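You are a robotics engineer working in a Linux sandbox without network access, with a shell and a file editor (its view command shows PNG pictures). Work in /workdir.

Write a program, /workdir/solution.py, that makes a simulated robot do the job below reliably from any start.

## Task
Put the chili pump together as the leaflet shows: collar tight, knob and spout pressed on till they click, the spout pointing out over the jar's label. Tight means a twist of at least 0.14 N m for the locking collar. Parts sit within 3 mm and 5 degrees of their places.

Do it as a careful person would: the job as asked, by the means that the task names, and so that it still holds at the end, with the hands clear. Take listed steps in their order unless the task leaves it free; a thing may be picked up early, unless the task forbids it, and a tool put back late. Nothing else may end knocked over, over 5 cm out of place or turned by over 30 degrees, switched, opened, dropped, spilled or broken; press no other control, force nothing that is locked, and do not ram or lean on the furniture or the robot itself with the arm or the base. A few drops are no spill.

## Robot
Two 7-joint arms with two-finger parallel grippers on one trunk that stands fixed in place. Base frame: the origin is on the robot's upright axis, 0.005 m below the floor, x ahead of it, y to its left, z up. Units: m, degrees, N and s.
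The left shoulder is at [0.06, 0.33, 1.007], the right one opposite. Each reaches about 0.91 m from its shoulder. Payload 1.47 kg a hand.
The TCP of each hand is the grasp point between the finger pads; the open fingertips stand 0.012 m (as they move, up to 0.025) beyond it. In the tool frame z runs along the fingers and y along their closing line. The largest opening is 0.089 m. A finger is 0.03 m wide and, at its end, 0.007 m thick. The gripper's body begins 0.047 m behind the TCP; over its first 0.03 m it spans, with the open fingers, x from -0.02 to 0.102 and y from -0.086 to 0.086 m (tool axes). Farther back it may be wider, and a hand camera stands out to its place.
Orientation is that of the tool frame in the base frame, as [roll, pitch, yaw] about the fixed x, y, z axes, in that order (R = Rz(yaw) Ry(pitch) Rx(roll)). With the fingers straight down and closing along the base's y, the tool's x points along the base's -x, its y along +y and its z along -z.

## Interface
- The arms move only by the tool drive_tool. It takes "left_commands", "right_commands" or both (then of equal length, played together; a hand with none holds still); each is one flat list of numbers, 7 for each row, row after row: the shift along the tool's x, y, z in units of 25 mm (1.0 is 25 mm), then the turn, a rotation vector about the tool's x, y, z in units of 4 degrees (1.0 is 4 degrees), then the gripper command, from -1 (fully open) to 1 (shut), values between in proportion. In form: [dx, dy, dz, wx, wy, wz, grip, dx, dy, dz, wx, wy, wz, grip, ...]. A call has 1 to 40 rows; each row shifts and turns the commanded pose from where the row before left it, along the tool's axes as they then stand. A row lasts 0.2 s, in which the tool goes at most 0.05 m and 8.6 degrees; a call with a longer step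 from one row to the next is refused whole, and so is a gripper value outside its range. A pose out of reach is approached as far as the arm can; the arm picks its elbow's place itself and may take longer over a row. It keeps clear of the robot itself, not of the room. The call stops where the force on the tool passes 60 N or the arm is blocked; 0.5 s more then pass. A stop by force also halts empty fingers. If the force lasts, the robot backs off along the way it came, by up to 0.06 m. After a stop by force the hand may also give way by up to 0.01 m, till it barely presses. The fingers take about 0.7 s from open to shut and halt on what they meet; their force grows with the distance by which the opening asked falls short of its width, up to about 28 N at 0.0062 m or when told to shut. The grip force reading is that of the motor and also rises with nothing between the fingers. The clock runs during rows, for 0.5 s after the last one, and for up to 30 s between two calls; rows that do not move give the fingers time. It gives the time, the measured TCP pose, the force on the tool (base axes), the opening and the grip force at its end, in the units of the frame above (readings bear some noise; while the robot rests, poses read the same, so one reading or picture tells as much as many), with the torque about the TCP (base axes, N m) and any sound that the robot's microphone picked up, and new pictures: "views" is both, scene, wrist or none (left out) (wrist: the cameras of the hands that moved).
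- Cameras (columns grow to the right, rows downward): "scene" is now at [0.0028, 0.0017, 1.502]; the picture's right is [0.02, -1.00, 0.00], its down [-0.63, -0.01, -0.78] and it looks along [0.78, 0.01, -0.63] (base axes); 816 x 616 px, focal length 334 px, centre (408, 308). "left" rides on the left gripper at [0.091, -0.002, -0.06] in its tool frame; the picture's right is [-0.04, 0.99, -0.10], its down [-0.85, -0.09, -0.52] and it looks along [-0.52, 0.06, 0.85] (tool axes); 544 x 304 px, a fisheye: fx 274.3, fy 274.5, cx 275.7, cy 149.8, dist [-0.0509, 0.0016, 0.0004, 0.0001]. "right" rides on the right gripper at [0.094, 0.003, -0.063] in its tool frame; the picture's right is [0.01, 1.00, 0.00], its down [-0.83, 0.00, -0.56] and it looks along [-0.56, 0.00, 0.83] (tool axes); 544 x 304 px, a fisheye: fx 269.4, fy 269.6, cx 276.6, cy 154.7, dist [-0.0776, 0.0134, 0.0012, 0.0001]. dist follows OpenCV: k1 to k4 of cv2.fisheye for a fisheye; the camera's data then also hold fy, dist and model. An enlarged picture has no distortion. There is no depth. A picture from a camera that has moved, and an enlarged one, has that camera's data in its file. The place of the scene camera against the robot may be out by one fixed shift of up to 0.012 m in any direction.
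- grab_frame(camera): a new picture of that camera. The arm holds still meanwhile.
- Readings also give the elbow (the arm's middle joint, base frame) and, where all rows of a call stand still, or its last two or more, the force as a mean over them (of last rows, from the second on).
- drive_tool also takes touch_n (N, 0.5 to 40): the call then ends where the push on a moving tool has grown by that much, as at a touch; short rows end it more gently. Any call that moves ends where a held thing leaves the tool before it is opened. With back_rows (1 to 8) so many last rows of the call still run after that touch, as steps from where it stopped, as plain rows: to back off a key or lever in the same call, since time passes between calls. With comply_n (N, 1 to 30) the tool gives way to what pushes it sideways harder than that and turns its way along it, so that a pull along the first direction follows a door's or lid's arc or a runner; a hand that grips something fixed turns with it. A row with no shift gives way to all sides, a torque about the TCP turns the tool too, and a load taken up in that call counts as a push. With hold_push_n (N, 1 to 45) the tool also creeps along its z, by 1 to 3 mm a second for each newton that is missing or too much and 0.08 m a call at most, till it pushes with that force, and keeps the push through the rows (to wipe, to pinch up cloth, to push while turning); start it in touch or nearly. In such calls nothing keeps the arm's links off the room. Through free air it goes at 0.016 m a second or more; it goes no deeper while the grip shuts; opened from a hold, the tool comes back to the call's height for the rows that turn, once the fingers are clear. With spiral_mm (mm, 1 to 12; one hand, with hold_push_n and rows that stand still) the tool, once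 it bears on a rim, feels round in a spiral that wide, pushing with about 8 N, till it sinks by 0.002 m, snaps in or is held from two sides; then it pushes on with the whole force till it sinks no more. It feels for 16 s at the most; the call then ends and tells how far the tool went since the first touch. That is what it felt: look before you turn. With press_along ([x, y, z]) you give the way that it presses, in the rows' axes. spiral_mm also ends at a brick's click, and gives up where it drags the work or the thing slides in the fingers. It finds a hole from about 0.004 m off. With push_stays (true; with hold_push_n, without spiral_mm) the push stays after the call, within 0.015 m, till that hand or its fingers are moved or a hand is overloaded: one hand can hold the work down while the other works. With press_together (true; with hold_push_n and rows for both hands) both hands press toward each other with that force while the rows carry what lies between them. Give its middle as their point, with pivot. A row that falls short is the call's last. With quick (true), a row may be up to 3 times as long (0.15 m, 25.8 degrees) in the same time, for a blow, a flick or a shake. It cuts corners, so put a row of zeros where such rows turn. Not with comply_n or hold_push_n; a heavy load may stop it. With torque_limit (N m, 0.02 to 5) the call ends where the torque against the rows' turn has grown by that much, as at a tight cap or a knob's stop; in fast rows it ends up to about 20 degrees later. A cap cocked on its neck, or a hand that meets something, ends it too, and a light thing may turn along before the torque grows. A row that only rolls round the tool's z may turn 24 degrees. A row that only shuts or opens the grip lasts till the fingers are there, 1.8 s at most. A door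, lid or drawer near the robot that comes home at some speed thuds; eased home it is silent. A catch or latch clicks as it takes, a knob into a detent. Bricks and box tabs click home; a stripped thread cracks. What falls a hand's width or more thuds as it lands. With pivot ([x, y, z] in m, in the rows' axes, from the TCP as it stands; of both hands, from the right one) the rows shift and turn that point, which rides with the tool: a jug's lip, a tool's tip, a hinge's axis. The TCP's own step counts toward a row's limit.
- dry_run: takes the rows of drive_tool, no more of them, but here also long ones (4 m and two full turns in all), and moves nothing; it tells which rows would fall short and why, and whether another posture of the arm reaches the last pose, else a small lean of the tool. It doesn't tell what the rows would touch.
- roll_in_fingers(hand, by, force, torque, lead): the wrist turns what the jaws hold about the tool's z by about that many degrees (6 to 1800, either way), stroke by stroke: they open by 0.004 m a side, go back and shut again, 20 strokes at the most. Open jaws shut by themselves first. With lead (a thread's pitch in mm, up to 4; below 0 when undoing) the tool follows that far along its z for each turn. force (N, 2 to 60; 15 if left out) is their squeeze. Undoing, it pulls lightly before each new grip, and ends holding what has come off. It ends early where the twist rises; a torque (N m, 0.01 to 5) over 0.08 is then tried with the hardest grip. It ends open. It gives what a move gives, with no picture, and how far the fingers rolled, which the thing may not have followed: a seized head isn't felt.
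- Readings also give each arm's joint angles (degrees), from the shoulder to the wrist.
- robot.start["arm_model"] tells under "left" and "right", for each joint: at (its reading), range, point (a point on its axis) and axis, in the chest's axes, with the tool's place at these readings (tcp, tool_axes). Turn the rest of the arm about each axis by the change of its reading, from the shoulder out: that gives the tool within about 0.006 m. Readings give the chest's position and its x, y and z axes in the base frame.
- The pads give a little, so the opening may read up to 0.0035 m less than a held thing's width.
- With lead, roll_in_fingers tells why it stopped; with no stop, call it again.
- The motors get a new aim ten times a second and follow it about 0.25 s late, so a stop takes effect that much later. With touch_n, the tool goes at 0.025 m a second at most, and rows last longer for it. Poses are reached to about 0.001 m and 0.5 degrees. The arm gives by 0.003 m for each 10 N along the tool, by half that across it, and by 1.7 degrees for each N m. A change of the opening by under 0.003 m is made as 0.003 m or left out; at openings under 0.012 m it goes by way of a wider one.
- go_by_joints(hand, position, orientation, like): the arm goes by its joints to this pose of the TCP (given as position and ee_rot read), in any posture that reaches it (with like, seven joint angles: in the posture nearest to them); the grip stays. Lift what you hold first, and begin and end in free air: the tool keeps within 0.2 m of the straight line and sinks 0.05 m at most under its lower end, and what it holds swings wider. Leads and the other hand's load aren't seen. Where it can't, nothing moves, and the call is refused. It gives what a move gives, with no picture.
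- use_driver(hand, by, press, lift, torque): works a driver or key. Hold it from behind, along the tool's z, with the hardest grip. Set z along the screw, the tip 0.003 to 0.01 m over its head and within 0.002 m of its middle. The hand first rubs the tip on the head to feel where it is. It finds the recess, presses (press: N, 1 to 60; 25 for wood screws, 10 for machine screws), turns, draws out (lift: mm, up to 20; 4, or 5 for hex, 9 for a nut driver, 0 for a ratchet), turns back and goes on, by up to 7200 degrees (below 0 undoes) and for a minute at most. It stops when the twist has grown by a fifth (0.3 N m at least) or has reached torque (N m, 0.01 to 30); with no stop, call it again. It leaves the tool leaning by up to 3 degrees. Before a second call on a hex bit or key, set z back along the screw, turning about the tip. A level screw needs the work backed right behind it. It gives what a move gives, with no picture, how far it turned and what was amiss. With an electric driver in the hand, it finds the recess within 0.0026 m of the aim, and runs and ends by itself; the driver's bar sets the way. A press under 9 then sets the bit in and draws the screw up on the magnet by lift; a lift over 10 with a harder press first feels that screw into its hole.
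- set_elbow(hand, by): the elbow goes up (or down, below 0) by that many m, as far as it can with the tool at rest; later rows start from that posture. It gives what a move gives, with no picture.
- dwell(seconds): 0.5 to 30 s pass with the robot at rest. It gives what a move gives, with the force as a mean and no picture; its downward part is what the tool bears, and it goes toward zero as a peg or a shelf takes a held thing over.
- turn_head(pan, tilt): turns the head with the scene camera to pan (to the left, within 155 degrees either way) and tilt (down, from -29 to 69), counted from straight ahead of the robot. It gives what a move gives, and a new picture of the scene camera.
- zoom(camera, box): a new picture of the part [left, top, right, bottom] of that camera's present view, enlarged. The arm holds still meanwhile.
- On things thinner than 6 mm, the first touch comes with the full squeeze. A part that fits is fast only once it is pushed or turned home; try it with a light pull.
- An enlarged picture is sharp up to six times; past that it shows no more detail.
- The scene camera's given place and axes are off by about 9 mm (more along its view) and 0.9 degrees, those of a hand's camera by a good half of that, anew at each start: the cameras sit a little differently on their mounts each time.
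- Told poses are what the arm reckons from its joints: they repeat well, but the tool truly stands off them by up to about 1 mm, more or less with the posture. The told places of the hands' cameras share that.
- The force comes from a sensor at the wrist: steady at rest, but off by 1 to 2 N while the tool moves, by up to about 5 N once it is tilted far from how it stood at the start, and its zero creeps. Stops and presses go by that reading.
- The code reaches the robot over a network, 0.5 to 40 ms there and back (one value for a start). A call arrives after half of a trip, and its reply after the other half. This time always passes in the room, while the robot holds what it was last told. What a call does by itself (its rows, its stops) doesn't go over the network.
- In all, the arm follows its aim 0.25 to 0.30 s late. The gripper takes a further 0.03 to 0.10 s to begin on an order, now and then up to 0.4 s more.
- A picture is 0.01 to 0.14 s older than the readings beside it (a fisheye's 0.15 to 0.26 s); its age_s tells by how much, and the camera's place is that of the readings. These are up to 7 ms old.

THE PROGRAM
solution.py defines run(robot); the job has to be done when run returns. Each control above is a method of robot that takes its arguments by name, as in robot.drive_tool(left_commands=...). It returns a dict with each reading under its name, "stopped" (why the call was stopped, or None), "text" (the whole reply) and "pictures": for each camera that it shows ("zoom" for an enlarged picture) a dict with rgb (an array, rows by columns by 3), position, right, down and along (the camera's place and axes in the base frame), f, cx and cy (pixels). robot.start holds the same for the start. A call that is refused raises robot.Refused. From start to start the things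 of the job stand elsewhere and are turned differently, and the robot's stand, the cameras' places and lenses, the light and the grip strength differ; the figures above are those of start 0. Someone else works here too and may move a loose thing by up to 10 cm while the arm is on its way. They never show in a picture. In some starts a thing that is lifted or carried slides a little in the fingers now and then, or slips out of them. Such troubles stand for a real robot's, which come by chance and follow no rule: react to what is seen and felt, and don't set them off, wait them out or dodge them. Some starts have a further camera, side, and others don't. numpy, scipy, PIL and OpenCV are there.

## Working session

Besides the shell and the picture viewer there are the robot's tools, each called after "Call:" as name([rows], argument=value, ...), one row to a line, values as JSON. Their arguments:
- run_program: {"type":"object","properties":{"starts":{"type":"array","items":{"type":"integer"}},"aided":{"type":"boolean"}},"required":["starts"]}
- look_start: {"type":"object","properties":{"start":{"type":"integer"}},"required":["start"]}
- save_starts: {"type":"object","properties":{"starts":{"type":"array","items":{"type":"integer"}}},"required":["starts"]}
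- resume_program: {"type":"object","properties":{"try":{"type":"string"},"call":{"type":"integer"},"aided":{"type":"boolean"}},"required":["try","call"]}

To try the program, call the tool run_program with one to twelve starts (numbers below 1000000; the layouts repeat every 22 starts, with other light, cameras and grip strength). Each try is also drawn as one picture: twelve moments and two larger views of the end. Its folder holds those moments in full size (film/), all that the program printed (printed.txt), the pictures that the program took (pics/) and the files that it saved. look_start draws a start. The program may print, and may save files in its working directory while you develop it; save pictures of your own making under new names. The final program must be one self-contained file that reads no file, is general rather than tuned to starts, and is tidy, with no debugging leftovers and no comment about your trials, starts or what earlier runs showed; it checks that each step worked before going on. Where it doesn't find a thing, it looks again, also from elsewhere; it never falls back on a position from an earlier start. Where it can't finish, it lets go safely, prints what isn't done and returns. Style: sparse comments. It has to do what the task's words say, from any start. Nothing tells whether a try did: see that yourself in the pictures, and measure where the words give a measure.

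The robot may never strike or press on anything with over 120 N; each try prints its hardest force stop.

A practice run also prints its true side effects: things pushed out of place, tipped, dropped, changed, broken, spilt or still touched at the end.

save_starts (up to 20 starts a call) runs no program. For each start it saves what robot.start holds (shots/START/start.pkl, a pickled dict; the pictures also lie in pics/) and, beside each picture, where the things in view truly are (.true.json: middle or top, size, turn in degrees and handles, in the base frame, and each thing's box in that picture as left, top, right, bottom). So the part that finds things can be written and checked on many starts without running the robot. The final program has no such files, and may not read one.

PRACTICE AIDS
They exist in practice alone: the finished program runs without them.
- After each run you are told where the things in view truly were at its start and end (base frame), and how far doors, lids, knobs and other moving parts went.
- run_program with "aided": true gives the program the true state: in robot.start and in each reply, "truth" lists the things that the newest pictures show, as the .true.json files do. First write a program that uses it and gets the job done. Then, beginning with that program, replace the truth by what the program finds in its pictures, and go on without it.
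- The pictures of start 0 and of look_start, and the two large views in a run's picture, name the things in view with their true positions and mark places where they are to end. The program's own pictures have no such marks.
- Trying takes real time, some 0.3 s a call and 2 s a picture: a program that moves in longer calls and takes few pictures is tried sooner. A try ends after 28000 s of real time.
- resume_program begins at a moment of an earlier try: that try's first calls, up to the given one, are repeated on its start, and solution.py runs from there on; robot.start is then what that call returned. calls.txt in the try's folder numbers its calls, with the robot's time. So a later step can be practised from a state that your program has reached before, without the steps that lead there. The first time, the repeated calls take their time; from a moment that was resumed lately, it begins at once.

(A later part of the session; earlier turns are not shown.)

```bash
cd /workdir; cat src/j_job.py
```

```text
# ---------------------------------------------------------------- the job

TIGHT = 0.24  # N m, safely over what is asked
# How hard a held part is pushed in, and how far above its place it may come to rest.
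PUSHES = {'body': (5, 0.002), 'plunger': (16, 0.002), 'collar': (6, 0.008), 'knob': (20, 0.007), 'spout': (10, 0.008)}


class Load:
    def __init__(self, arm, name, grasp, width):
        self.arm, self.name, self.grasp, self.width = arm, name, grasp, width


class Job:
    def __init__(self, robot):
        self.rig, self.world = Rig(robot), World()
        self.eyes, self.planner = Eyes(self.rig, self.world), Planner(self.world, self.rig.arms)
        self.load = None
        self.parked = set(self.rig.arms)
        self.fast = set()  # the parts that have clicked or are screwed tight

    # ------------------------------------------------------------ getting about

    def travel(self, arm, goal):
        rig, load = self.rig, self.load
        other = next(other for other in rig.arms if other is not arm)
        self.park(other)
        self.parked.discard(arm)
        sag = (arm.posture(rig.tool(arm))[0] - rig.reading(arm, 'elbow'))[2]
        if sag > 0.03:
            rig.call('set_elbow', hand=arm.name, by=float(sag))
        things = [*self.world.besides(load and load.name), rig.links(other),
                  Thing('gripper', rig.gripper(other).shape, rig.tool(other))]
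        points = rig.gripper(arm).points
        if load:
            points = np.vstack([points, apply(inv(load.grasp), SHAPES[load.name].points)])
        upright = load.grasp if load and load.name == 'body' else DOWN
        tools = self.planner.way(arm, rig.tool(arm), rig.roll(arm), goal, points, things, upright)
        time = np.linspace(0, 1, len(tools) // 3 + 2)
        stopped = rig.drive(arm, tools[np.round((len(tools) - 1) * time ** 2 * (3 - 2 * time)).astype(int)])
        self.feel_load()
        if stopped:
            raise Trouble(stopped)
        if norm(rig.tool(arm)[:3, 3] - goal[:3, 3]) > 0.002:
            rig.move(arm, goal)

    def park(self, *arms):
        for arm in arms:
            if arm not in self.parked and not (self.load and self.load.arm is arm):
                self.travel(arm, arm.rest)
                self.parked.add(arm)

    def watch(self, point):
        """Lets both hands rest with their cameras facing a point."""
        for arm in self.rig.arms:
            toward = shift(*arm.rest[:3, 3]) @ turn('z', heading(point - arm.rest[:3, 3]))
            tools = np.array([toward @ turn('y', -lean) @ DOWN @ spin for lean in range(0, 31, 5) for spin in spins(range(0, 360, 5))])
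            cameras = tools @ self.rig.mounts[arm.name]
            same_side = arm.posture(tools)[5] * arm.posture(arm.rest)[5] > 0
            cost = arm.strain(tools) + (angle(cameras[:, :3, 2], point - cameras[:, :3, 3]) / 12) ** 2 + 10 * ~same_side
            arm.rest = tools[cost.argmin()]
            self.parked.discard(arm)
            self.park(arm)

    def prepare(self):
        rig, eyes = self.rig, self.eyes
        for arm in rig.arms:
            self.parked.discard(arm)
            self.park(arm)
            if not eyes.calibrate_hand(arm):
                rig.move(arm, arm.rest @ turn('y', 20))
                eyes.calibrate_hand(arm)
                rig.move(arm, arm.rest)
        for y in (0, 0.3, -0.3):
            rig.turn_head(np.mean([arm.shoulder for arm in rig.arms], axis=0) + (0.6, y, -0.2))
            if eyes.find_board():
                self.watch(self.world.things['board'].at * [1, 0.5, 1] + 0.08 * UP)
                if eyes.match_cameras():
                    return
        raise Trouble('the parts board was not found')

    # ------------------------------------------------------------ keeping track of things

    def peek(self, point):
        """Brings a free hand's camera over a point."""
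        options = []
        for arm in self.rig.arms if not self.load else ():
            toward = turn('z', heading(point - arm.shoulder))
            for lean, spin in itertools.product((0, 20, 40), spins(range(-135, 136, 45))):
                turned = toward @ turn('y', -lean) @ DOWN @ spin
                camera = turned @ self.rig.mounts[arm.name]
                tool = shift(*point - camera[:3, 3] - 0.42 * camera[:3, 2]) @ turned
                options.append((arm.strain(tool) + angle(camera[:3, 2], -UP) / 10, arm, tool))
        for cost, arm, tool in sorted(options, key=lambda option: option[0])[:3]:
            if np.isfinite(cost):
                with contextlib.suppress(Trouble):
                    return self.travel(arm, tool)

    def searches(self, name, hint):
        """Ever wider searches: near the hint, on top of the jar, all over the table, and from above."""
        world, seek = self.world, self.eyes.seek
        hint, board = np.r_[hint[:2], world.level], world.things.get('board')
        yield from (seek(name, hint, 0.17 + 2 * SHAPES[name].radius, usual) for usual in (True, False))
        if 'jar' in world.things:
            top = world.things['jar'].point((0, 0, JAR_HEIGHT + 0.003))
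            yield from (seek(name, top, 0.12, usual, top[2] - 0.02 * (name == 'body')) for usual in (False, True))
        for place, usual in itertools.product(((0.05, -0.4, 0), (0.05, 0.45, 0), (0.35, 0, 0)), (True, False)):
            yield seek(name, (board.at if board else hint) + place, 0.25, usual)
        for thing in (world.things[other] for other in ('jar', 'board') if other in world.things):
            behind = thing.at + 0.08 * unit(thing.at * [1, 1, 0])
            self.peek(behind)
            yield from (seek(name, behind, 0.2, usual) for usual in (True, False))

    def discover(self, name, hint, patience=None):
        best = (0, None)
        for guess in itertools.islice(self.searches(name, hint), patience):
            best = max(best, guess, key=lambda guess: guess[0])
            if best[0] > SURE:
                break
        return best[1] if best[0] > LIKELY else None

    def find(self, name):
        """Makes sure of where a loose thing is now."""
        world = self.world
        if self.eyes.confirm(name):
            return
        self.park(*self.rig.arms)
        if self.eyes.confirm(name):
            return
        thing = self.discover(name, (world.things.pop(name, None) or world.things['board']).middle)
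        if not thing:
            raise Trouble(f'the {name} was not found')
        world.things[name] = thing

    def find_pump(self):
        """Makes sure of where the jar is, with the parts that are in it."""
        world, eyes = self.world, self.eyes
        if not world.fitted:
            self.find('jar')
            for side in (0.15, -0.15, 0):
                if eyes.read_label():
                    return
                self.peek(world.things['jar'].point((0, side, 0)))
            raise Trouble('the label was not seen')
        if not eyes.confirm('body'):
            self.park(*self.rig.arms)
            if not eyes.confirm('body'):
                last = {name: world.things.pop(name) for name in ('jar', *world.fitted)}
                pump = self.discover('pump', last['jar'].at)
                world.things.update(last)
                if not pump:
                    raise Trouble('the jar was not found')
                world.things.update(jar=make('jar', pump.pose), body=make('body', pump.pose @ SEATS['body']))
                eyes.confirm('body')
        world.things['jar'] = make('jar', world.things['body'].pose @ inv(SEATS['body']))
        world.reseat()

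    # ------------------------------------------------------------ holding

    def feel_load(self):
        load = self.load
        if load:
            self.world.things[load.name] = make(load.name, self.rig.tool(load.arm) @ inv(load.grasp))
            if self.rig.width(load.arm) < min(load.width - 0.005, 0.012):
                self.load = None
                raise Trouble(f'the {load.name} is not in the fingers')

    def held(self):
        """The held part, free to have slid and swung between the pads."""
        self.feel_load()
        part = self.world.things[self.load.name]
        part.doubt, part.doubt_axes = (0.006, 0.0003, 0.006, 0.7, 8, 0.7), self.rig.tool(self.load.arm)[:3, :3]
        return part

    def look_at_load(self):
        load, part = self.load, self.held()
        tool, views, best = self.rig.tool(load.arm), self.eyes.close_views(part), (0, None)
        pads = tool @ shift(z=fingertip(load.width) - 0.012)
        for swung in sorted(range(-90, 91, 10), key=abs):
            guess = copy.copy(part)
            guess.pose = pads @ turn('y', swung) @ inv(pads) @ part.pose
            score = trial(guess, views, self.world.besides(), (0.012, 0.006, 0.003, 0.0015, 0.0008)[part.name != 'body':])
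            best = max(best, (score, guess), key=lambda guess: guess[0])
            if score > SURE:
                break
        if best[0] > LIKELY:
            load.grasp = inv(best[1].pose) @ tool
        self.feel_load()

    def close_on(self, arm, tool, width):
        if self.rig.creep(arm, tool, 5) > 0.0035:
            self.withdraw(arm, width)
            raise Trouble('the fingers met something on their way')
        self.rig.grip(arm, 0)
        if not -0.0045 < self.rig.width(arm) - width < 0.0025:
            self.withdraw(arm, width)
            raise Trouble('the grip is not as wide as the part')

    def withdraw(self, arm, width):
        self.rig.grip(arm, max(width, self.rig.width(arm) - 0.008) + SPARE)
        self.load = None
        self.rig.drive(arm, straight(self.rig.tool(arm), backed(self.rig.tool(arm)), 0.012))

    def take(self, name):
        world, rig = self.world, self.rig
        for _ in range(4):
            choice, planned = self.planner.pick(name), world.things[name].pose
            arm, tool, width = choice.arm, choice.tools[0], choice.width
            grasp = inv(planned) @ tool
            rig.grip(arm, width + SPARE)
            self.travel(arm, backed(tool))
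            for thing in world.besides(name, 'leaflet', *world.fitted):
                if thing.distance(tool[None, :3, 3])[0] < 0.06:
                    self.eyes.confirm(thing.name)
            self.find(name)
            world.rest_on_table(name)
            tool = world.things[name].pose @ grasp
            if gap(name, planned, world.things[name].pose) < 0.01 and np.isfinite(self.planner.tightness(name, tool, width, 0.15)):
                rig.move(arm, backed(tool, 0.035))
                self.close_on(arm, tool, width)
                self.load = Load(arm, name, grasp, width)
                return
        raise Trouble(f'the {name} cannot be gripped')

    def lift(self):
        load, part = self.load, self.held()
        if not self.world.entered(load.name):
            self.rig.drive(load.arm, straight(self.rig.tool(load.arm), lifted(part) @ load.grasp, 0.008, 3))
        self.look_at_load()

    def set_down(self, tool):
        """Sets the held part on the table, as it was planned to lie there."""
        load = self.load
        lying = tool @ inv(load.grasp)
        self.travel(load.arm, shift(z=LIFT) @ tool)
        self.look_at_load()
        self.rig.drive(load.arm, straight(self.rig.tool(load.arm), shift(z=0.015) @ lying @ load.grasp))
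        self.rig.creep(load.arm, shift(z=-0.008) @ lying @ load.grasp, 4)

    def align(self, yaw, height):
        """Brings the held part over its place, judging both in the same pictures; gives the tool pose at that place."""
        world, rig, load = self.world, self.rig, self.load
        for _ in range(3):
            part, base = self.held(), copy.copy(world.things['jar' if load.name == 'body' else 'body'])
            base.doubt = doubt_of('jar')
            mouth = apply(world.seat(load.name), UP * ENTRY[load.name])
            views = rig.shoot(mouth, 0.14 if load.name == 'body' else 0.085)
            fit([part, base], views, (0.006, 0.003, 0.0015, 0.0008, 0.0005), world.besides(base.name, part.name))
            if agreement(base, views, world.besides()) < LIKELY:
                return None
            world.things[base.name] = base
            world.reseat()
            if agreement(part, views, world.besides()) > LIKELY:
                load.grasp = inv(part.pose) @ rig.tool(load.arm)
            else:
                self.look_at_load()
            home = world.seat(load.name) @ turn('z', yaw) @ load.grasp
            hover = shift(z=height) @ home
            if load.name in ('collar', 'knob'):
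                rod = world.things['plunger']
                rod.doubt = (0.0003, 0.0003, 0.002, 0.7, 0.7, 0)
                trial(rod, views, world.besides(), (0.002, 0.001, 0.0005))
                hover = shift(*(rod.point(0.1 * UP) - world.seat('knob')[:3, 3])[:2]) @ hover
            error = offset(hover, rig.tool(load.arm))
            if norm(error[:2]) > 0.0004 or np.degrees(norm(error[3:])) > 0.6:
                rig.drive(load.arm, straight(rig.tool(load.arm), hover))
            if norm(error[:2]) < 0.0015 and np.degrees(norm(error[3:])) < 2:
                return home

    def sink(self, home):
        """Lowers the held part into its place, feeling for the way in where it bears on a rim."""
        rig, arm, name = self.rig, self.load.arm, self.load.name
        force, proud = PUSHES[name]
        for attempt in range(3):
            if attempt:
                rig.rows(arm, np.zeros((4, 6)), hold_push_n=8, spiral_mm=3, press_along=rig.downward(arm).tolist())
                home = shift(*(rig.tool(arm) - home)[:2, 3]) @ home
            for push in (4, force):
                rig.creep(arm, shift(z=-0.004 - 0.0003 * push) @ home, push)
                high = (rig.tool(arm) - home)[2, 3]
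                if high > ENTRY[name] - 0.003:
                    break
            self.feel_load()
            if high < proud:
                return True
        return False

    def deliver(self):
        world, rig, load = self.world, self.rig, self.load
        for _ in range(4):
            self.find_pump()
            tool, on_pump = self.planner.place(load)
            if not on_pump:
                return self.set_down(tool)
            yaw, rise = heading((inv(world.seat(load.name)) @ tool @ inv(load.grasp))[:3, 0]), world.rise(load.name)
            if not world.entered(load.name):
                self.travel(load.arm, shift(z=rise) @ tool)
            home = self.align(yaw, rise)
            if home is not None and load.name == 'body' and rig.creep(load.arm, shift(z=0.016) @ home, 5) < 0.004:
                home = self.align(yaw, 0.014)
            if home is not None:
                clicks = rig.clicks
                if self.sink(home):
                    return self.fast.add(load.name) if rig.clicks > clicks and load.name != 'collar' else None
                rig.move(load.arm, shift(z=0.012) @ rig.tool(load.arm))
                self.feel_load()
        raise Trouble(f'the {load.name} does not go into its place')

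    # ------------------------------------------------------------ making fast

    def stroke(self, name, sweeps):
        """The best grasp for turning a part by one of the sweeps, and that sweep."""
        starts, grasps, choices = twins(name, self.world.things[name].pose), grasps_of(name), {}
        for arm, (sweep, extra) in itertools.product(self.rig.arms, sweeps.items()):
            stages = [self.planner.options(arm, name, starts @ spin, grasps, 0, extra)
                      for spin in spins(np.linspace(0, sweep, int(abs(sweep)) // 30 + 2))]
            stages[0].cost = np.mean([stage.cost for stage in stages], axis=0)
            choices[self.planner.choose(arm, name, stages[0])] = sweep
        best = best_of(choices, f'no hand can turn the {name}')
        return best.arm, inv(self.world.things[name].pose) @ best.tools[0], best.width, choices[best]

    def twist(self, arm, centre, degrees, pace, **options):
        """Turns the hand about the upright through a point; tells how far it went and whether it stopped."""
        start = self.rig.tool(arm)
        count = int(abs(degrees) / pace) + 1
        step = np.r_[0, 0, 0, np.radians(degrees / count) * start[2, :3]]
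        if 'hold_push_n' in options:
            options['press_along'] = self.rig.downward(arm).tolist()
        stopped = self.rig.rows(arm, [step] * count, pivot=apply(inv(start), centre).tolist(), **options)
        return heading((self.rig.tool(arm) @ inv(start))[:3, 0]), stopped

    def tighten(self):
        """Screws the collar down. Bearing on it keeps the jar from turning along."""
        world, rig = self.world, self.rig
        world.things['collar'].pose = shift(z=world.misfit('collar')[1]) @ world.seat('collar')
        arm, grasp, width, sweep = self.stroke('collar', {-165: 0, -105: 0.4, -60: 1, -30: 3})
        rig.grip(arm, width + SPARE)
        self.travel(arm, backed(world.things['collar'].pose @ grasp))
        grasp, high = pose(world.things['collar'].pose[:3, :3]) @ grasp, world.misfit('collar')[1]
        for _ in range(int(2000 / -sweep)):
            if not self.eyes.confirm('body'):
                break
            centre = world.seat('collar')[:3, 3] + high * UP
            self.close_on(arm, shift(*centre) @ grasp, width)
            turned, stopped = self.twist(arm, centre, sweep, 7, hold_push_n=10, torque_limit=0.12)
            if stopped:
                more, stopped = self.twist(arm, centre, max(sweep - turned - 10, -60), 1.5, hold_push_n=18, torque_limit=TIGHT)
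                turned += more
            high = max(high + turned / 360 * 0.002, 0)
            rig.grip(arm, width + SPARE)
            if stopped:
                self.fast.add('collar')
                break
            self.twist(arm, centre, -turned, 8)
        self.withdraw(arm, width)

    def swivel(self):
        """Turns the spout on its nipple till it points out over the label."""
        world, rig = self.world, self.rig
        _, high, _, yaw = world.misfit('spout')
        world.things['spout'].pose = world.seat('spout') @ shift(z=high) @ turn('z', yaw)
        arm, grasp, width, _ = self.stroke('spout', {-yaw: 0})
        rig.grip(arm, width + SPARE)
        self.travel(arm, backed(world.things['spout'].pose @ grasp))
        if self.eyes.confirm('body') and self.eyes.confirm('spout'):
            _, high, _, yaw = world.misfit('spout')
            self.close_on(arm, world.seat('spout') @ shift(z=high) @ turn('z', yaw) @ grasp, width)
            for _ in range(3):
                self.twist(arm, world.seat('spout')[:3, 3], -yaw, 5)
                world.things['spout'].pose = world.seat('spout') @ shift(z=high)
                if not (self.eyes.confirm('body') and self.eyes.confirm('spout')) or abs(yaw := world.misfit('spout')[3]) < 1:
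                    break
            self.withdraw(arm, width)

    def press(self, name):
        """Presses a part home with the shut fingertips."""
        world, rig, planner = self.world, self.rig, self.planner
        crown = {'plunger': (0, 0, 0.1), 'knob': (0, 0, 0.023), 'spout': (0, -0.011, 0.061)}[name]
        pokes = Grasps([(shift(*crown) @ spin @ turn('y', tilt) @ DOWN @ shift(z=-fingertip(0)), -SPARE, abs(tilt) / 15)
                        for tilt in range(-28, 29, 7) for spin in spins(range(0, 360, 30))])
        part = levelled(world.things[name].pose)
        best = best_of([planner.choose(arm, name, planner.options(arm, name, part[None], pokes, 0.025)) for arm in rig.arms],
                       f'no hand can press the {name}')
        arm, poke = best.arm, inv(part) @ best.tools[0]
        rig.grip(arm, 0)
        self.travel(arm, shift(z=0.025) @ levelled(world.things[name].pose) @ poke)
        if self.eyes.confirm(name):
            touching, clicks = levelled(world.things[name].pose) @ poke, rig.clicks
            rig.move(arm, shift(z=0.006) @ touching)
            rig.creep(arm, shift(z=-0.01) @ touching, 4)
            for force in (15, 30, 45) if name != 'plunger' else (20,):
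                if rig.clicks == clicks:
                    rig.rows(arm, np.zeros((6, 6)), hold_push_n=force, press_along=rig.downward(arm).tolist())
            rig.drive(arm, straight(rig.tool(arm), shift(z=0.04) @ rig.tool(arm), 0.008))
            self.fast.add(name)

    # ------------------------------------------------------------ the steps

    def advance(self, name):
        """Does the next thing that a part needs; tells whether it needs nothing more."""
        world = self.world
        self.find_pump()
        self.find(name)
        sideways, high, tilt, yaw = world.misfit(name)
        if not world.entered(name) or name == 'body' and (max(sideways, high) > 0.003 or max(tilt, abs(yaw)) > 3):
            self.fast.discard(name)
            self.take(name)
            self.lift()
            self.deliver()
            self.feel_load()
            self.withdraw(self.load.arm, self.load.width)
        elif name == 'spout' and abs(yaw) > 2.5:
            self.swivel()
        elif name == 'collar' and (name not in self.fast or high > 0.002):
            self.tighten()
        elif name != 'body' and (high > 0.002 or name != 'plunger' and name not in self.fast):
            self.press(name)
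        else:
            return True
        return False

    def let_go(self):
        """Puts down whatever is held, on a free spot if there is a way to one."""
        with contextlib.suppress(Trouble):
            if self.load and not self.world.entered(self.load.name):
                self.set_down(self.planner.lay_aside(self.load))
        if self.load:
            arm, width = self.load.arm, self.load.width
            self.rig.creep(arm, shift(z=self.world.level - self.rig.tool(arm)[2, 3]) @ self.rig.tool(arm), 4)
            with contextlib.suppress(Trouble):
                self.feel_load()
            self.withdraw(arm, width)

    def install(self, name):
        for _ in range(14):
            try:
                if self.advance(name):
                    return self.world.fitted.append(name)
            except Trouble as trouble:
                print(f'{name}: {trouble}')
                self.let_go()
        raise Trouble(f'the {name} could not be fitted')

    def survey(self):
        world = self.world
        for name in ('body', 'jar', 'leaflet', *ORDER[1:]):
            thing = self.discover(name, world.things['board'].at, 2)
            if thing:
                world.things[name] = thing
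            if thing and name == 'jar':
                self.watch((thing.middle + world.things['board'].middle) / 2)
                self.eyes.match_cameras()

    def assemble(self):
        self.prepare()
        self.survey()
        for name in ORDER:
            self.install(name)


def run(robot):
    job = Job(robot)
    try:
        job.assemble()
    except Trouble as trouble:
        print(f'Stopped: {trouble}.')
    with contextlib.suppress(Trouble):
        job.park(*job.rig.arms)
    missing = [name for name in ORDER if name not in job.world.fitted]
    print('Not done: ' + ', '.join(missing) + '.' if missing else 'The pump is put together.')
```

```bash
cd /workdir; cat src/c_fit.py src/d_search.py src/i_eyes.py
```

```text
# ---------------------------------------------------------------- fitting shapes to pictures

class View:
    """A picture without distortion. Views from one stand share a camera, whose pose may be refined."""

    def __init__(self, picture, camera):
        self.rgb = np.ascontiguousarray(picture['rgb'])
        self.f = picture['f']
        self.centre = np.array([picture['cx'], picture['cy']]) - 0.5
        self.size = np.array(self.rgb.shape[1::-1])
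        self.camera = camera
        self.screens = []  # the robot's own parts that may be in the way
        self.marks = []  # things whose place is known for sure
        self.blurs = {}

    def blurred(self, sigma):
        if sigma not in self.blurs:
            self.blurs[sigma] = cv2.GaussianBlur(np.sqrt(self.rgb.astype(np.float32) + 10) * 22, (0, 0), sigma)
        return self.blurs[sigma]

    def project(self, points):
        p = (np.asarray(points) - self.camera.at) @ self.camera.pose[:3, :3]
        depth = np.maximum(p[..., 2], 1e-4)
        return p[..., :2] / depth[..., None] * self.f + self.centre, depth

    def rays(self, pixels):
        flat = (np.asarray(pixels) - self.centre) / self.f
        return np.concatenate([flat, np.ones_like(flat[..., :1])], -1) @ self.camera.pose[:3, :3].T

    def on_level(self, pixels, z):
        rays = self.rays(pixels)
        return self.camera.at + rays * ((z - self.camera.at[2]) / np.minimum(rays[..., 2], -1e-3))[..., None]

    def holds(self, pixels, margin=3):
        return ((pixels > margin) & (pixels < self.size - 1 - margin)).all(-1)

    def sample(self, image, pixels):
        count = pixels.size // 2
        maps = np.resize(pixels.astype(np.float32), (count // 256 + 1, 256, 2))
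        got = cv2.remap(image, maps, None, cv2.INTER_LINEAR, borderMode=cv2.BORDER_REPLICATE)
        return got.reshape(-1, *image.shape[2:])[:count].reshape(pixels.shape[:-1] + image.shape[2:])

    def visible(self, points, things):
        points = points[self.holds(self.project(points)[0])]
        for thing in [*things, *self.screens]:
            points = points[~thing.hides(points, self.camera.at, -0.0002)]
        return points

    def trace(self, thing, others=()):
        """The thing's visible edge points: their numbers, places, pixels, picture normals and depths."""
        eye = apply(inv(thing.pose), self.camera.at)
        local = thing.shape.outline(eye)
        points = thing.point(local)
        pixels, depth = self.project(points)
        along = self.project(points + 1e-4 * thing.shape.edges[:, 3:6] @ thing.pose[:3, :3].T)[0] - pixels
        keep = np.flatnonzero(self.holds(pixels) & (norm(along) > 0.25e-4 * self.f / depth))
        keep = keep[~thing.shape.hides(local[keep], eye, -0.0003)]
        for other in [*others, *self.screens]:
            if other.name != thing.name and len(keep):
                keep = keep[~other.hides(points[keep], self.camera.at, -0.0002)]
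        return keep, points[keep], pixels[keep], unit(along[keep])[:, ::-1] * [1, -1], depth[keep]

    def edges_near(self, pixels, normals, reach):
        """The four strongest edges that cross each normal within reach: offsets (pixels) and strengths."""
        step = 1 if reach < 16 else 2 if reach < 48 else 4
        ticks = np.arange(-int(reach / step) - 3, int(reach / step) + 4) * step
        along = normals[:, None, None, ::-1] * [1, -1] * (np.arange(-2, 3) * 1.5 * step)[:, None, None]
        grid = pixels[:, None, None] + along + normals[:, None, None] * ticks[:, None]
        strip = self.sample(self.blurred(0.7 * step), grid)
        across = norm(strip[:, :, 2:].mean(1) - strip[:, :, :-2].mean(1))
        askew = norm(strip[:, 3:, 1:-1].mean(1) - strip[:, :2, 1:-1].mean(1)) / 2.25
        left, mid, right = across[:, :-2], across[:, 1:-1], across[:, 2:]
        strength = mid ** 2 / (mid ** 2 + 8 ** 2) * (1 + mid / (mid + 60)) / 1.5
        strength *= (mid > left) & (mid >= right) & (mid > 3)
        strength *= np.exp(-(askew[:, 1:-1] / (0.45 * mid + 0.5)) ** 2)
        place = ticks[2:-2] + step * 0.5 * (right - left) / np.maximum(2 * mid - left - right, 1e-6)
        best = np.argsort(-strength, axis=1)[:, :4]
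        strength = np.take_along_axis(strength, best, 1)
        return np.take_along_axis(place, best, 1) * (strength > 0), strength

    def support(self, thing, others=()):
        """How many edge points of the thing should show, and how many of them do."""
        _, _, pixels, normals, depth = self.trace(thing, others)
        if not len(pixels):
            return np.zeros(2)
        tolerance = 0.8 + 0.0004 * self.f / np.median(depth)
        place, strength = self.edges_near(pixels, normals, tolerance + 2)
        return np.array([len(pixels), np.minimum((strength * (np.abs(place) < tolerance)).max(1) / 0.35, 1).sum()])


def agreement(thing, views, others=()):
    expected, met = sum(view.support(thing, others) for view in views)
    return met / (expected + 8)


def fit(things, views, reaches=(0.008, 0.004, 0.002, 0.001), others=()):
    """Moves things and cameras, as far as their doubts allow, till the outlines lie on the pictures' edges."""
    free = list(things) + list({id(view.camera): view.camera for view in views}.values())
    column = {id(item): 6 * k for k, item in enumerate(free)}
    priors = [item.pose for item in free]
    stiffness = block_diag(*[item.stiffness() for item in free])
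    for reach in reaches:
        rows = []
        for view, thing in [(view, thing) for view in views for thing in [*things, *view.marks]]:
            _, points, pixels, normals, depth = view.trace(thing, [*things, *others])
            if len(points) < 6:
                continue
            scale = view.f / np.median(depth)
            place, strength = view.edges_near(pixels, normals, reach * scale + 1.5)
            slant = ((pixels - view.centre) * normals).sum(1) / view.f
            slope = np.c_[normals, -slant] @ view.camera.pose[:3, :3].T * (view.f / depth)[:, None]
            jacobian = np.zeros((len(points), 6 * len(free)))
            for item, sign in ((thing, 1), (view.camera, -1)):
                if id(item) in column:
                    k = column[id(item)]
                    jacobian[:, k:k + 6] = sign * np.c_[slope, np.cross(points - item.at, slope)]
            rows.append((jacobian, place, strength, np.full(len(points), scale)))
        if not rows:
            return
        jacobian, place, strength, scale = (np.concatenate(part) for part in zip(*rows))
        drift = np.concatenate([offset(item.pose, prior) for item, prior in zip(free, priors)])
        step = np.zeros_like(drift)
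        for share in (0.7, 0.7, 0.5, 0.5, 0.35, 0.35, 0.25, 0.25):
            width = (reach * scale + 1.5) * share
            likely = strength * np.exp(-0.5 * ((place - (jacobian @ step)[:, None]) / width[:, None]) ** 2)
            total = likely.sum(1)
            target = (likely * place).sum(1) / (total + 1e-9)
            weight = total / (total + 0.25) / (2 * width) ** 2
            step = np.linalg.solve(jacobian.T @ (jacobian * weight[:, None]) + stiffness,
                                   jacobian.T @ (weight * target) - stiffness @ drift)
        for k, item in enumerate(free):
            item.pose = nudged(item.pose, step[6 * k:6 * k + 6])


# ---------------------------------------------------------------- searching pictures

def edge_maps(view, spread):
    """For eight directions, stacked: how near each pixel is to an edge of that direction."""
    image = view.blurred(max(0.8, round(spread / 4, 1)))
    dx, dy = cv2.Sobel(image, -1, 1, 0), cv2.Sobel(image, -1, 0, 1)
    xx, yy, xy = (dx * dx).sum(-1), (dy * dy).sum(-1), (dx * dy).sum(-1)
    size, direction = np.sqrt(xx + yy), 0.5 * np.arctan2(2 * xy, xx - yy)
    floor = max(2.5 * np.percentile(size, 35), 8)
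    thin = cv2.Canny(dx.astype(np.int16), dy.astype(np.int16), 0.5 * floor, floor, L2gradient=True) > 0
    strength = thin * size ** 2 / (size ** 2 + floor ** 2)
    maps = []
    for k in range(8):
        near = (strength * (np.abs(np.cos(direction - k * np.pi / 8)) > 0.945)).astype(np.float32)
        for i in range(int(np.ceil(spread))):
            near = np.maximum(near, cv2.dilate(near, None) * np.float32(1 - 0.6 / spread))
        maps.append(near)
    return np.vstack([np.pad((maps[k] - 0.4 * maps[k - 4])[1:-1, 1:-1], 1) for k in range(8)])


def match(view, maps, thing, moves):
    """How well the thing's outline meets edges after each of these shifts."""
    if len(moves) > 20000:
        return np.concatenate([match(view, maps, thing, half) for half in np.array_split(moves, 2)])
    _, points, _, normals, _ = view.trace(thing)
    if len(points) < 12:
        return np.zeros(len(moves))
    some = slice(None, None, 1 + len(points) // 110)
    layer = np.round(np.arctan2(normals[some, 1], normals[some, 0]) / np.pi * 8) % 8 * view.size[1]
    axes = view.camera.pose[:3, :3] * [view.f, view.f, 1]
    x, y, z = (np.add.outer(a, b, dtype=np.float32)
               for a, b in zip((moves @ axes).T, ((points[some] - view.camera.at) @ axes).T))
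    rows = np.clip(y / z + np.float32(view.centre[1]), 0, int(view.size[1]) - 1) + layer.astype(np.float32)
    return cv2.remap(maps, x / z + np.float32(view.centre[0]), rows, cv2.INTER_NEAREST).mean(1)


def best_shift(pairs, span, step):
    """The one shift that best lays each thing's outline on the edges in its view."""
    moves = np.array(list(itertools.product(np.arange(-span, span + step / 2, step), repeat=3)))
    total = 0
    for view, thing in pairs:
        spread = np.clip(1.5 * step * view.f / norm(thing.at - view.camera.at), 2, 20)
        total += match(view, edge_maps(view, spread), thing, moves)
    return moves[np.argmax(total)]


def resting(shape, T):
    """The turned shape with its middle over the origin and its lowest point at height zero."""
    return shift(*-apply(T, shape.middle)[:2], -apply(T, shape.points)[:, 2].min()) @ T


def search_step(shape):
    return 0.002 + 0.035 * shape.radius


def search(view, name, tilts, spots, count=8):
    """The likeliest poses of a thing that rests at one of the spots, tilted in one of these ways."""
    if not len(spots):
        return []
    shape, step = SHAPES[name], search_step(SHAPES[name])
    scale = view.f / np.median(view.project(spots)[1])
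    maps = edge_maps(view, np.clip(1.1 * step * scale, 2, 14))
    busy = cv2.blur(maps.reshape(8, -1, view.size[0]).max(0), (int(1.5 * shape.radius * scale) + 1,) * 2)
    spots = spots[view.sample(busy, view.project(spots + 0.4 * shape.radius * UP)[0]) > 0.15]
    groups = np.unique(np.floor(spots[:, :2] * scale / view.f / 0.2), axis=0, return_inverse=True)[1].ravel()
    found = []
    for tilt in tilts:
        is_round = name in ROUND and abs(tilt[2, 2]) > 0.99
        turns = 1 if is_round else 2 * round(0.55 * np.pi * shape.radius / step)
        for yaw in np.linspace(0, 360, turns, endpoint=False)[:turns // 2 if name == 'jar' else None]:
            stance = resting(shape, turn('z', yaw) @ tilt)
            for near in (spots[groups == group] for group in np.unique(groups)):
                scores = match(view, maps, Thing(name, shape, shift(*near.mean(0)) @ stance), near - near.mean(0))
                for _ in range(4 if is_round else 1):
                    best = scores.argmax()
                    found.append((scores[best], shift(*near[best]) @ stance))
                    scores = scores * (norm(near - near[best]) > 0.012)
    kept = []
    for score, T in sorted(found, key=lambda item: -item[0])[:40 * count]:
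        if len(kept) < count and score > 0.1 and all(gap(name, T, other) > 3 * step for other in kept):
            kept.append(T)
    return kept


def gap(name, A, B):
    """How far the ends of a thing lie apart in two poses."""
    ends = np.array([(0, 0, 1), (0, 0, -1)] + ([] if name in ROUND else [(0, 1, 0), (0, -1, 0)]))
    ends = SHAPES[name].middle * (UP if name in ROUND else 1) + 0.8 * SHAPES[name].radius * ends
    return norm(apply(A, ends) - apply(B, ends)).max()


def colours(view, white):
    """Masks of the blue, the red and the dark pixels."""
    r, g, b = (cv2.blur(view.rgb, (3, 3)) / white + 0.05).transpose(2, 0, 1)
    blue, red = b > 1.4 * r, r > 1.7 * g
    return {'blue': blue, 'red': red, 'dark': (np.maximum(r, b) < 0.75) & ~red}


# ---------------------------------------------------------------- finding things

SURE, LIKELY = 0.58, 0.45  # shares of a thing's edges that must show
LABEL = np.array(list(itertools.product(np.linspace(-0.035, 0.035, 9), [-0.071], np.linspace(0.05, 0.09, 6))))


def rests(name, usual):
    """The ways in which a thing may be tilted as it lies."""
    if usual:
        return ON_ITS_SIDE if name == 'spout' else [np.eye(4)]
    if name in ROUND:
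        return [turn('y', a) for a in ((25, 75, 90, 105) if name == 'plunger' else (22, 90, 160, 180))]
    if name == 'spout':
        return [np.eye(4)] + [turn('y', b) @ turn('z', a) for a in (-20, 20) for b in (-115, -80, 80, 115)]
    if name == 'body':
        return [turn(axis, s * a) for axis in 'xy' for s in (-1, 1) for a in (20, 42, 62, 82, 103, 125, 148)]
    return []


def doubt_of(name):
    return (0.006, 0.006, 0.004, *(0.3 if name in ('jar', 'board', 'leaflet') else 10,) * 2, 8)


def trial(thing, views, others, reaches):
    """Fits a guess without keeping any change to the cameras; tells how well it shows."""
    stands = [view.camera.pose for view in views]
    fit([thing], views, reaches, others)
    score = agreement(thing, views, others)
    for view, stand in zip(views, stands):
        view.camera.pose = stand
    return score


class Eyes:
    def __init__(self, rig, world):
        self.rig, self.world = rig, world
        self.whites = {}

    def calibrate_hand(self, arm):
        """Finds how a hand's camera truly sits, from how it sees its own fingers."""
        rig, views = self.rig, []
        for width, sides in ((0.02, [0]), (0.055, [-1, 1]), (OPEN, [-1, 1])):
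            rig.grip(arm, width)
            width, tool = rig.width(arm), rig.tool(arm)
            for side in sides:
                view = rig.zoom(arm.name, apply(tool, (0, side * (width / 2 + 0.004), fingertip(width) - 0.016)), 0.034)
                if view:
                    view.marks, view.screens = [Thing('fingers', finger_outline(width), np.eye(4))], []
                    views.append(view)
        camera = Thing(arm.name, None, rig.mounts[arm.name], (0.006,) * 3 + (0.6,) * 3)
        for view in views:
            view.camera = camera
        camera.pose = shift(*-best_shift([(view, view.marks[0]) for view in views], 0.02, 0.00125)) @ camera.pose
        fit([], views, (0.0015, 0.001, 0.0006, 0.0004, 0.0003))
        if np.mean([agreement(view.marks[0], [view]) for view in views]) < LIKELY:
            return False
        rig.corrections[arm.name] = inv(rig.mounts[arm.name]) @ camera.pose
        return True

    def find_board(self):
        """The blue board's known size also tells how high the table is."""
        view = self.rig.overview()
        width, height = view.size
        white = np.median(view.rgb[height // 4:height // 2, width // 3:2 * width // 3].reshape(-1, 3), axis=0)
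        blue = cv2.morphologyEx(colours(view, white)['blue'].astype(np.uint8), cv2.MORPH_OPEN, np.ones((3, 3)))
        _, labels, stats, _ = cv2.connectedComponentsWithStats(blue)
        for label in 1 + np.argsort(-stats[1:, cv2.CC_STAT_AREA])[:8]:
            flat = view.on_level(np.argwhere(labels == label)[:, ::-1], view.camera.at[2] - 1) - view.camera.at
            centre, sides, yaw = cv2.minAreaRect(flat[:, :2].astype(np.float32))
            toward = np.r_[centre, -1] * 2 * BOARD_HALF[0] / max(*sides, 1e-6)
            if 0.55 * max(sides) < min(sides) < 0.9 * max(sides) and 0.6 < norm(toward) < 1.4:
                views = [self.rig.zoom('scene', view.camera.at + toward, 0.2)]
                T = shift(*view.camera.at + toward - BOARD_TOP * UP) @ turn('z', yaw + 90 * (sides[1] > sides[0]))
                boards = [Thing('board', SHAPES['board'], T @ spin, (0.03, 0.03, 0.03, 0.1, 0.1, 8)) for spin in spins((0, 180))]
                scores = [trial(board, views, (), (0.015, 0.008, 0.004, 0.002, 0.001)) for board in boards]
                if max(scores) > LIKELY:
                    self.world.things['board'] = boards[np.argmax(scores)]
                    return True
        return False

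    def find_table(self):
        """The table begins at the strongest straight edge before the board, and goes on as far as its plain colour."""
        world, view, board = self.world, self.rig.overview(), self.world.things['board']
        spots = np.stack(np.meshgrid(np.arange(0.2, 1.2, 0.004), np.arange(-1.1, 1.1, 0.004), [board.at[2]]), -1)[:, :, 0]
        pixels = view.project(spots)[0]
        above, seen = view.sample(view.blurred(1.2), pixels), view.holds(pixels)
        for screen in view.screens:
            seen[seen] = ~screen.hides(spots[seen], view.camera.at, 0.01)
        near, edges = seen & (norm(spots - board.at) < 0.5), []
        brightening = np.gradient(above.sum(-1), axis=1)[near]
        for axes in spins(np.arange(-40, 40, 0.5))[:, :2, :2]:
            steps, depths = np.histogram((spots[near] - board.at)[:, :2] @ axes[:, 0], 50, (-0.45, -0.05), weights=brightening)
            edges.append((steps.max(), board.at[:2] + depths[steps.argmax() + 1] * axes[:, 0], axes))
        _, origin, axes = max(edges, key=lambda edge: edge[0])
        depth, side = np.moveaxis((spots[..., :2] - origin) @ axes, -1, 0)
        rough = cv2.morphologyEx(above, cv2.MORPH_GRADIENT, np.ones((3, 3))).max(-1)
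        plain = seen & (depth > 0) & (rough < 3 + 2 * np.percentile(rough[near & (depth > 0)], 30))
        count, labels = cv2.connectedComponents(cv2.morphologyEx(plain.astype(np.uint8), cv2.MORPH_OPEN, np.ones((5, 5))))
        top = labels == 1 + np.bincount(labels[near], minlength=2)[1:].argmax()
        colour = above[top].mean(0)
        for patch in (labels == label for label in range(1, count)):
            if patch.sum() > 400 and depth[patch].min() < 0.05 and angle(above[patch].mean(0), colour) < 3:
                top |= patch
        top |= norm(spots - board.at) < 0.35
        corners = [origin + axes @ (d, s) for d in (0, depth[top].max()) for s in (side[top].min(), side[top].max())]
        world.set_table(corners, [arm.shoulder[:2] * [1, 1.35] + (x, 0) for arm in self.rig.arms for x in (-0.2, 0.35)])

    def match_cameras(self):
        """Brings the head's camera into line with those of the hands, by what all three see."""
        rig, world = self.rig, self.world
        board, things = world.things['board'], world.besides('leaflet')
        views = rig.shoot((board.at + world.things.get('jar', board).middle) / 2, 0.26)
        scene, *hands = views
        error = best_shift([(view, board) for view in hands], 0.056, 0.004) if len(things) == 1 else np.zeros(3)
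        for item in [*things, scene.camera]:
            item.pose, item.doubt = shift(*error) @ item.pose, (0.02,) * 3 + doubt_of(item.name)[3:]
        scene.camera.doubt = (0.012,) * 3 + (2,) * 3
        fit(things, views, (0.008, 0.005, 0.003, 0.002, 0.0015, 0.001))
        if agreement(board, hands, things) < 0.35:
            return False
        rig.corrections['scene'] = inv(camera_pose(rig.lenses['scene'])) @ scene.camera.pose
        self.find_table()
        for view in views:
            pixels = view.project(view.visible(world.ground(board.at, 0.5, 0.02), things))[0]
            self.whites[view.camera.name] = np.median(view.sample(view.rgb, pixels), axis=0)
        return True

    def tint(self, thing, views):
        """How far the knob is red and the collar dark where they are thought to be."""
        colour = {'knob': 'red', 'collar': 'dark'}.get(thing.name)
        if not colour:
            return 1
        points = thing.point(thing.shape.middle + 0.6 * (thing.shape.points - thing.shape.middle))
        seen = []
        for view in views:
            pixels = view.project(view.visible(points, self.world.besides(thing.name)))[0]
            seen += list(view.sample(colours(view, self.whites.get(view.camera.name, 128))[colour].astype(np.float32), pixels))
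        return min(1, 2 * np.sum(seen) / (len(seen) + 1))

    def score(self, thing, views):
        others = self.world.besides(thing.name)
        score = trial(thing, views, others, search_step(thing.shape) * np.array([1.5, 1, 0.5, 0.25]))
        solid = [other for other in others if other.name in ('jar', 'body', 'board', 'leaflet', *self.world.fitted)]
        sunk = -self.world.clearance(thing.point(thing.shape.points), solid).min()
        return score * self.tint(thing, views) * np.clip(1.5 - sunk / 0.012, 0, 1)

    def best_guess(self, name, views, tilts, centre, radius, height=None):
        world, best = self.world, (0, None)
        spots = world.ground(centre, radius, search_step(SHAPES[name]))
        if height is not None:
            spots[:, 2] = height
        for view in views:
            lift = 0.4 * SHAPES[name].radius * UP
            for T in search(view, name, tilts, view.visible(spots + lift, world.besides(name, 'board')) - lift):
                thing = Thing(name, SHAPES[name], T, doubt_of(name))
                best = max(best, (self.score(thing, views), thing), key=lambda guess: guess[0])
            if best[0] > SURE:
                break
        return best

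    def close_views(self, thing):
        return self.rig.shoot(thing.middle, max(0.05, 1.15 * thing.shape.radius))

    def check(self, thing):
        """Takes a fresh, close look at a thing and refines its pose; tells how well it shows."""
        views, others = self.close_views(thing), self.world.besides(thing.name)
        thing.doubt, thing.doubt_axes = doubt_of(thing.name), np.eye(3)
        score = trial(thing, views, others, (0.005, 0.003, 0.0015, 0.0008, 0.0005))
        if angle(thing.pose[:3, 2], UP) < 2:
            thing.pose = shift(*thing.middle) @ pose(levelled(thing.pose)[:3, :3]) @ shift(*-thing.shape.middle)
        return score * self.tint(thing, views)

    def confirm(self, name):
        """Whether a thing is still where it was last seen."""
        thing = copy.copy(self.world.things.get(name))
        if thing and self.check(thing) > SURE:
            self.world.things[name] = thing
            return True
        return False

    def seek(self, name, centre, radius, usual, height=None):
        """Searches fresh pictures around a point; gives the score and the best guess."""
        score, thing = self.best_guess(name, self.rig.shoot(centre, radius), rests(name, usual), centre, 1.4 * radius, height)
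        return (self.check(thing), thing) if score > 0.35 else (0, None)

    def read_label(self):
        """Turns the jar's frame so that its -y side has the label; tells whether that could be seen."""
        jar, votes = self.world.things['jar'], 0
        for view, side in itertools.product(self.close_views(jar), (1, -1)):
            points = view.visible(jar.point(LABEL * [1, side, 1]), self.world.things.values())
            if len(points) > 15:
                red = view.sample(colours(view, self.whites.get(view.camera.name, 128))['red'].astype(np.float32), view.project(points)[0])
                facing = unit(view.camera.at - points[0]) @ jar.pose[:3, 1] * -side
                votes += side * facing * len(points) / len(LABEL) * (min(red.mean(), 0.45) / 0.15 - 1)
        if votes < 0:
            jar.pose = jar.pose @ turn('z', 180)
        return abs(votes) > 0.3
```

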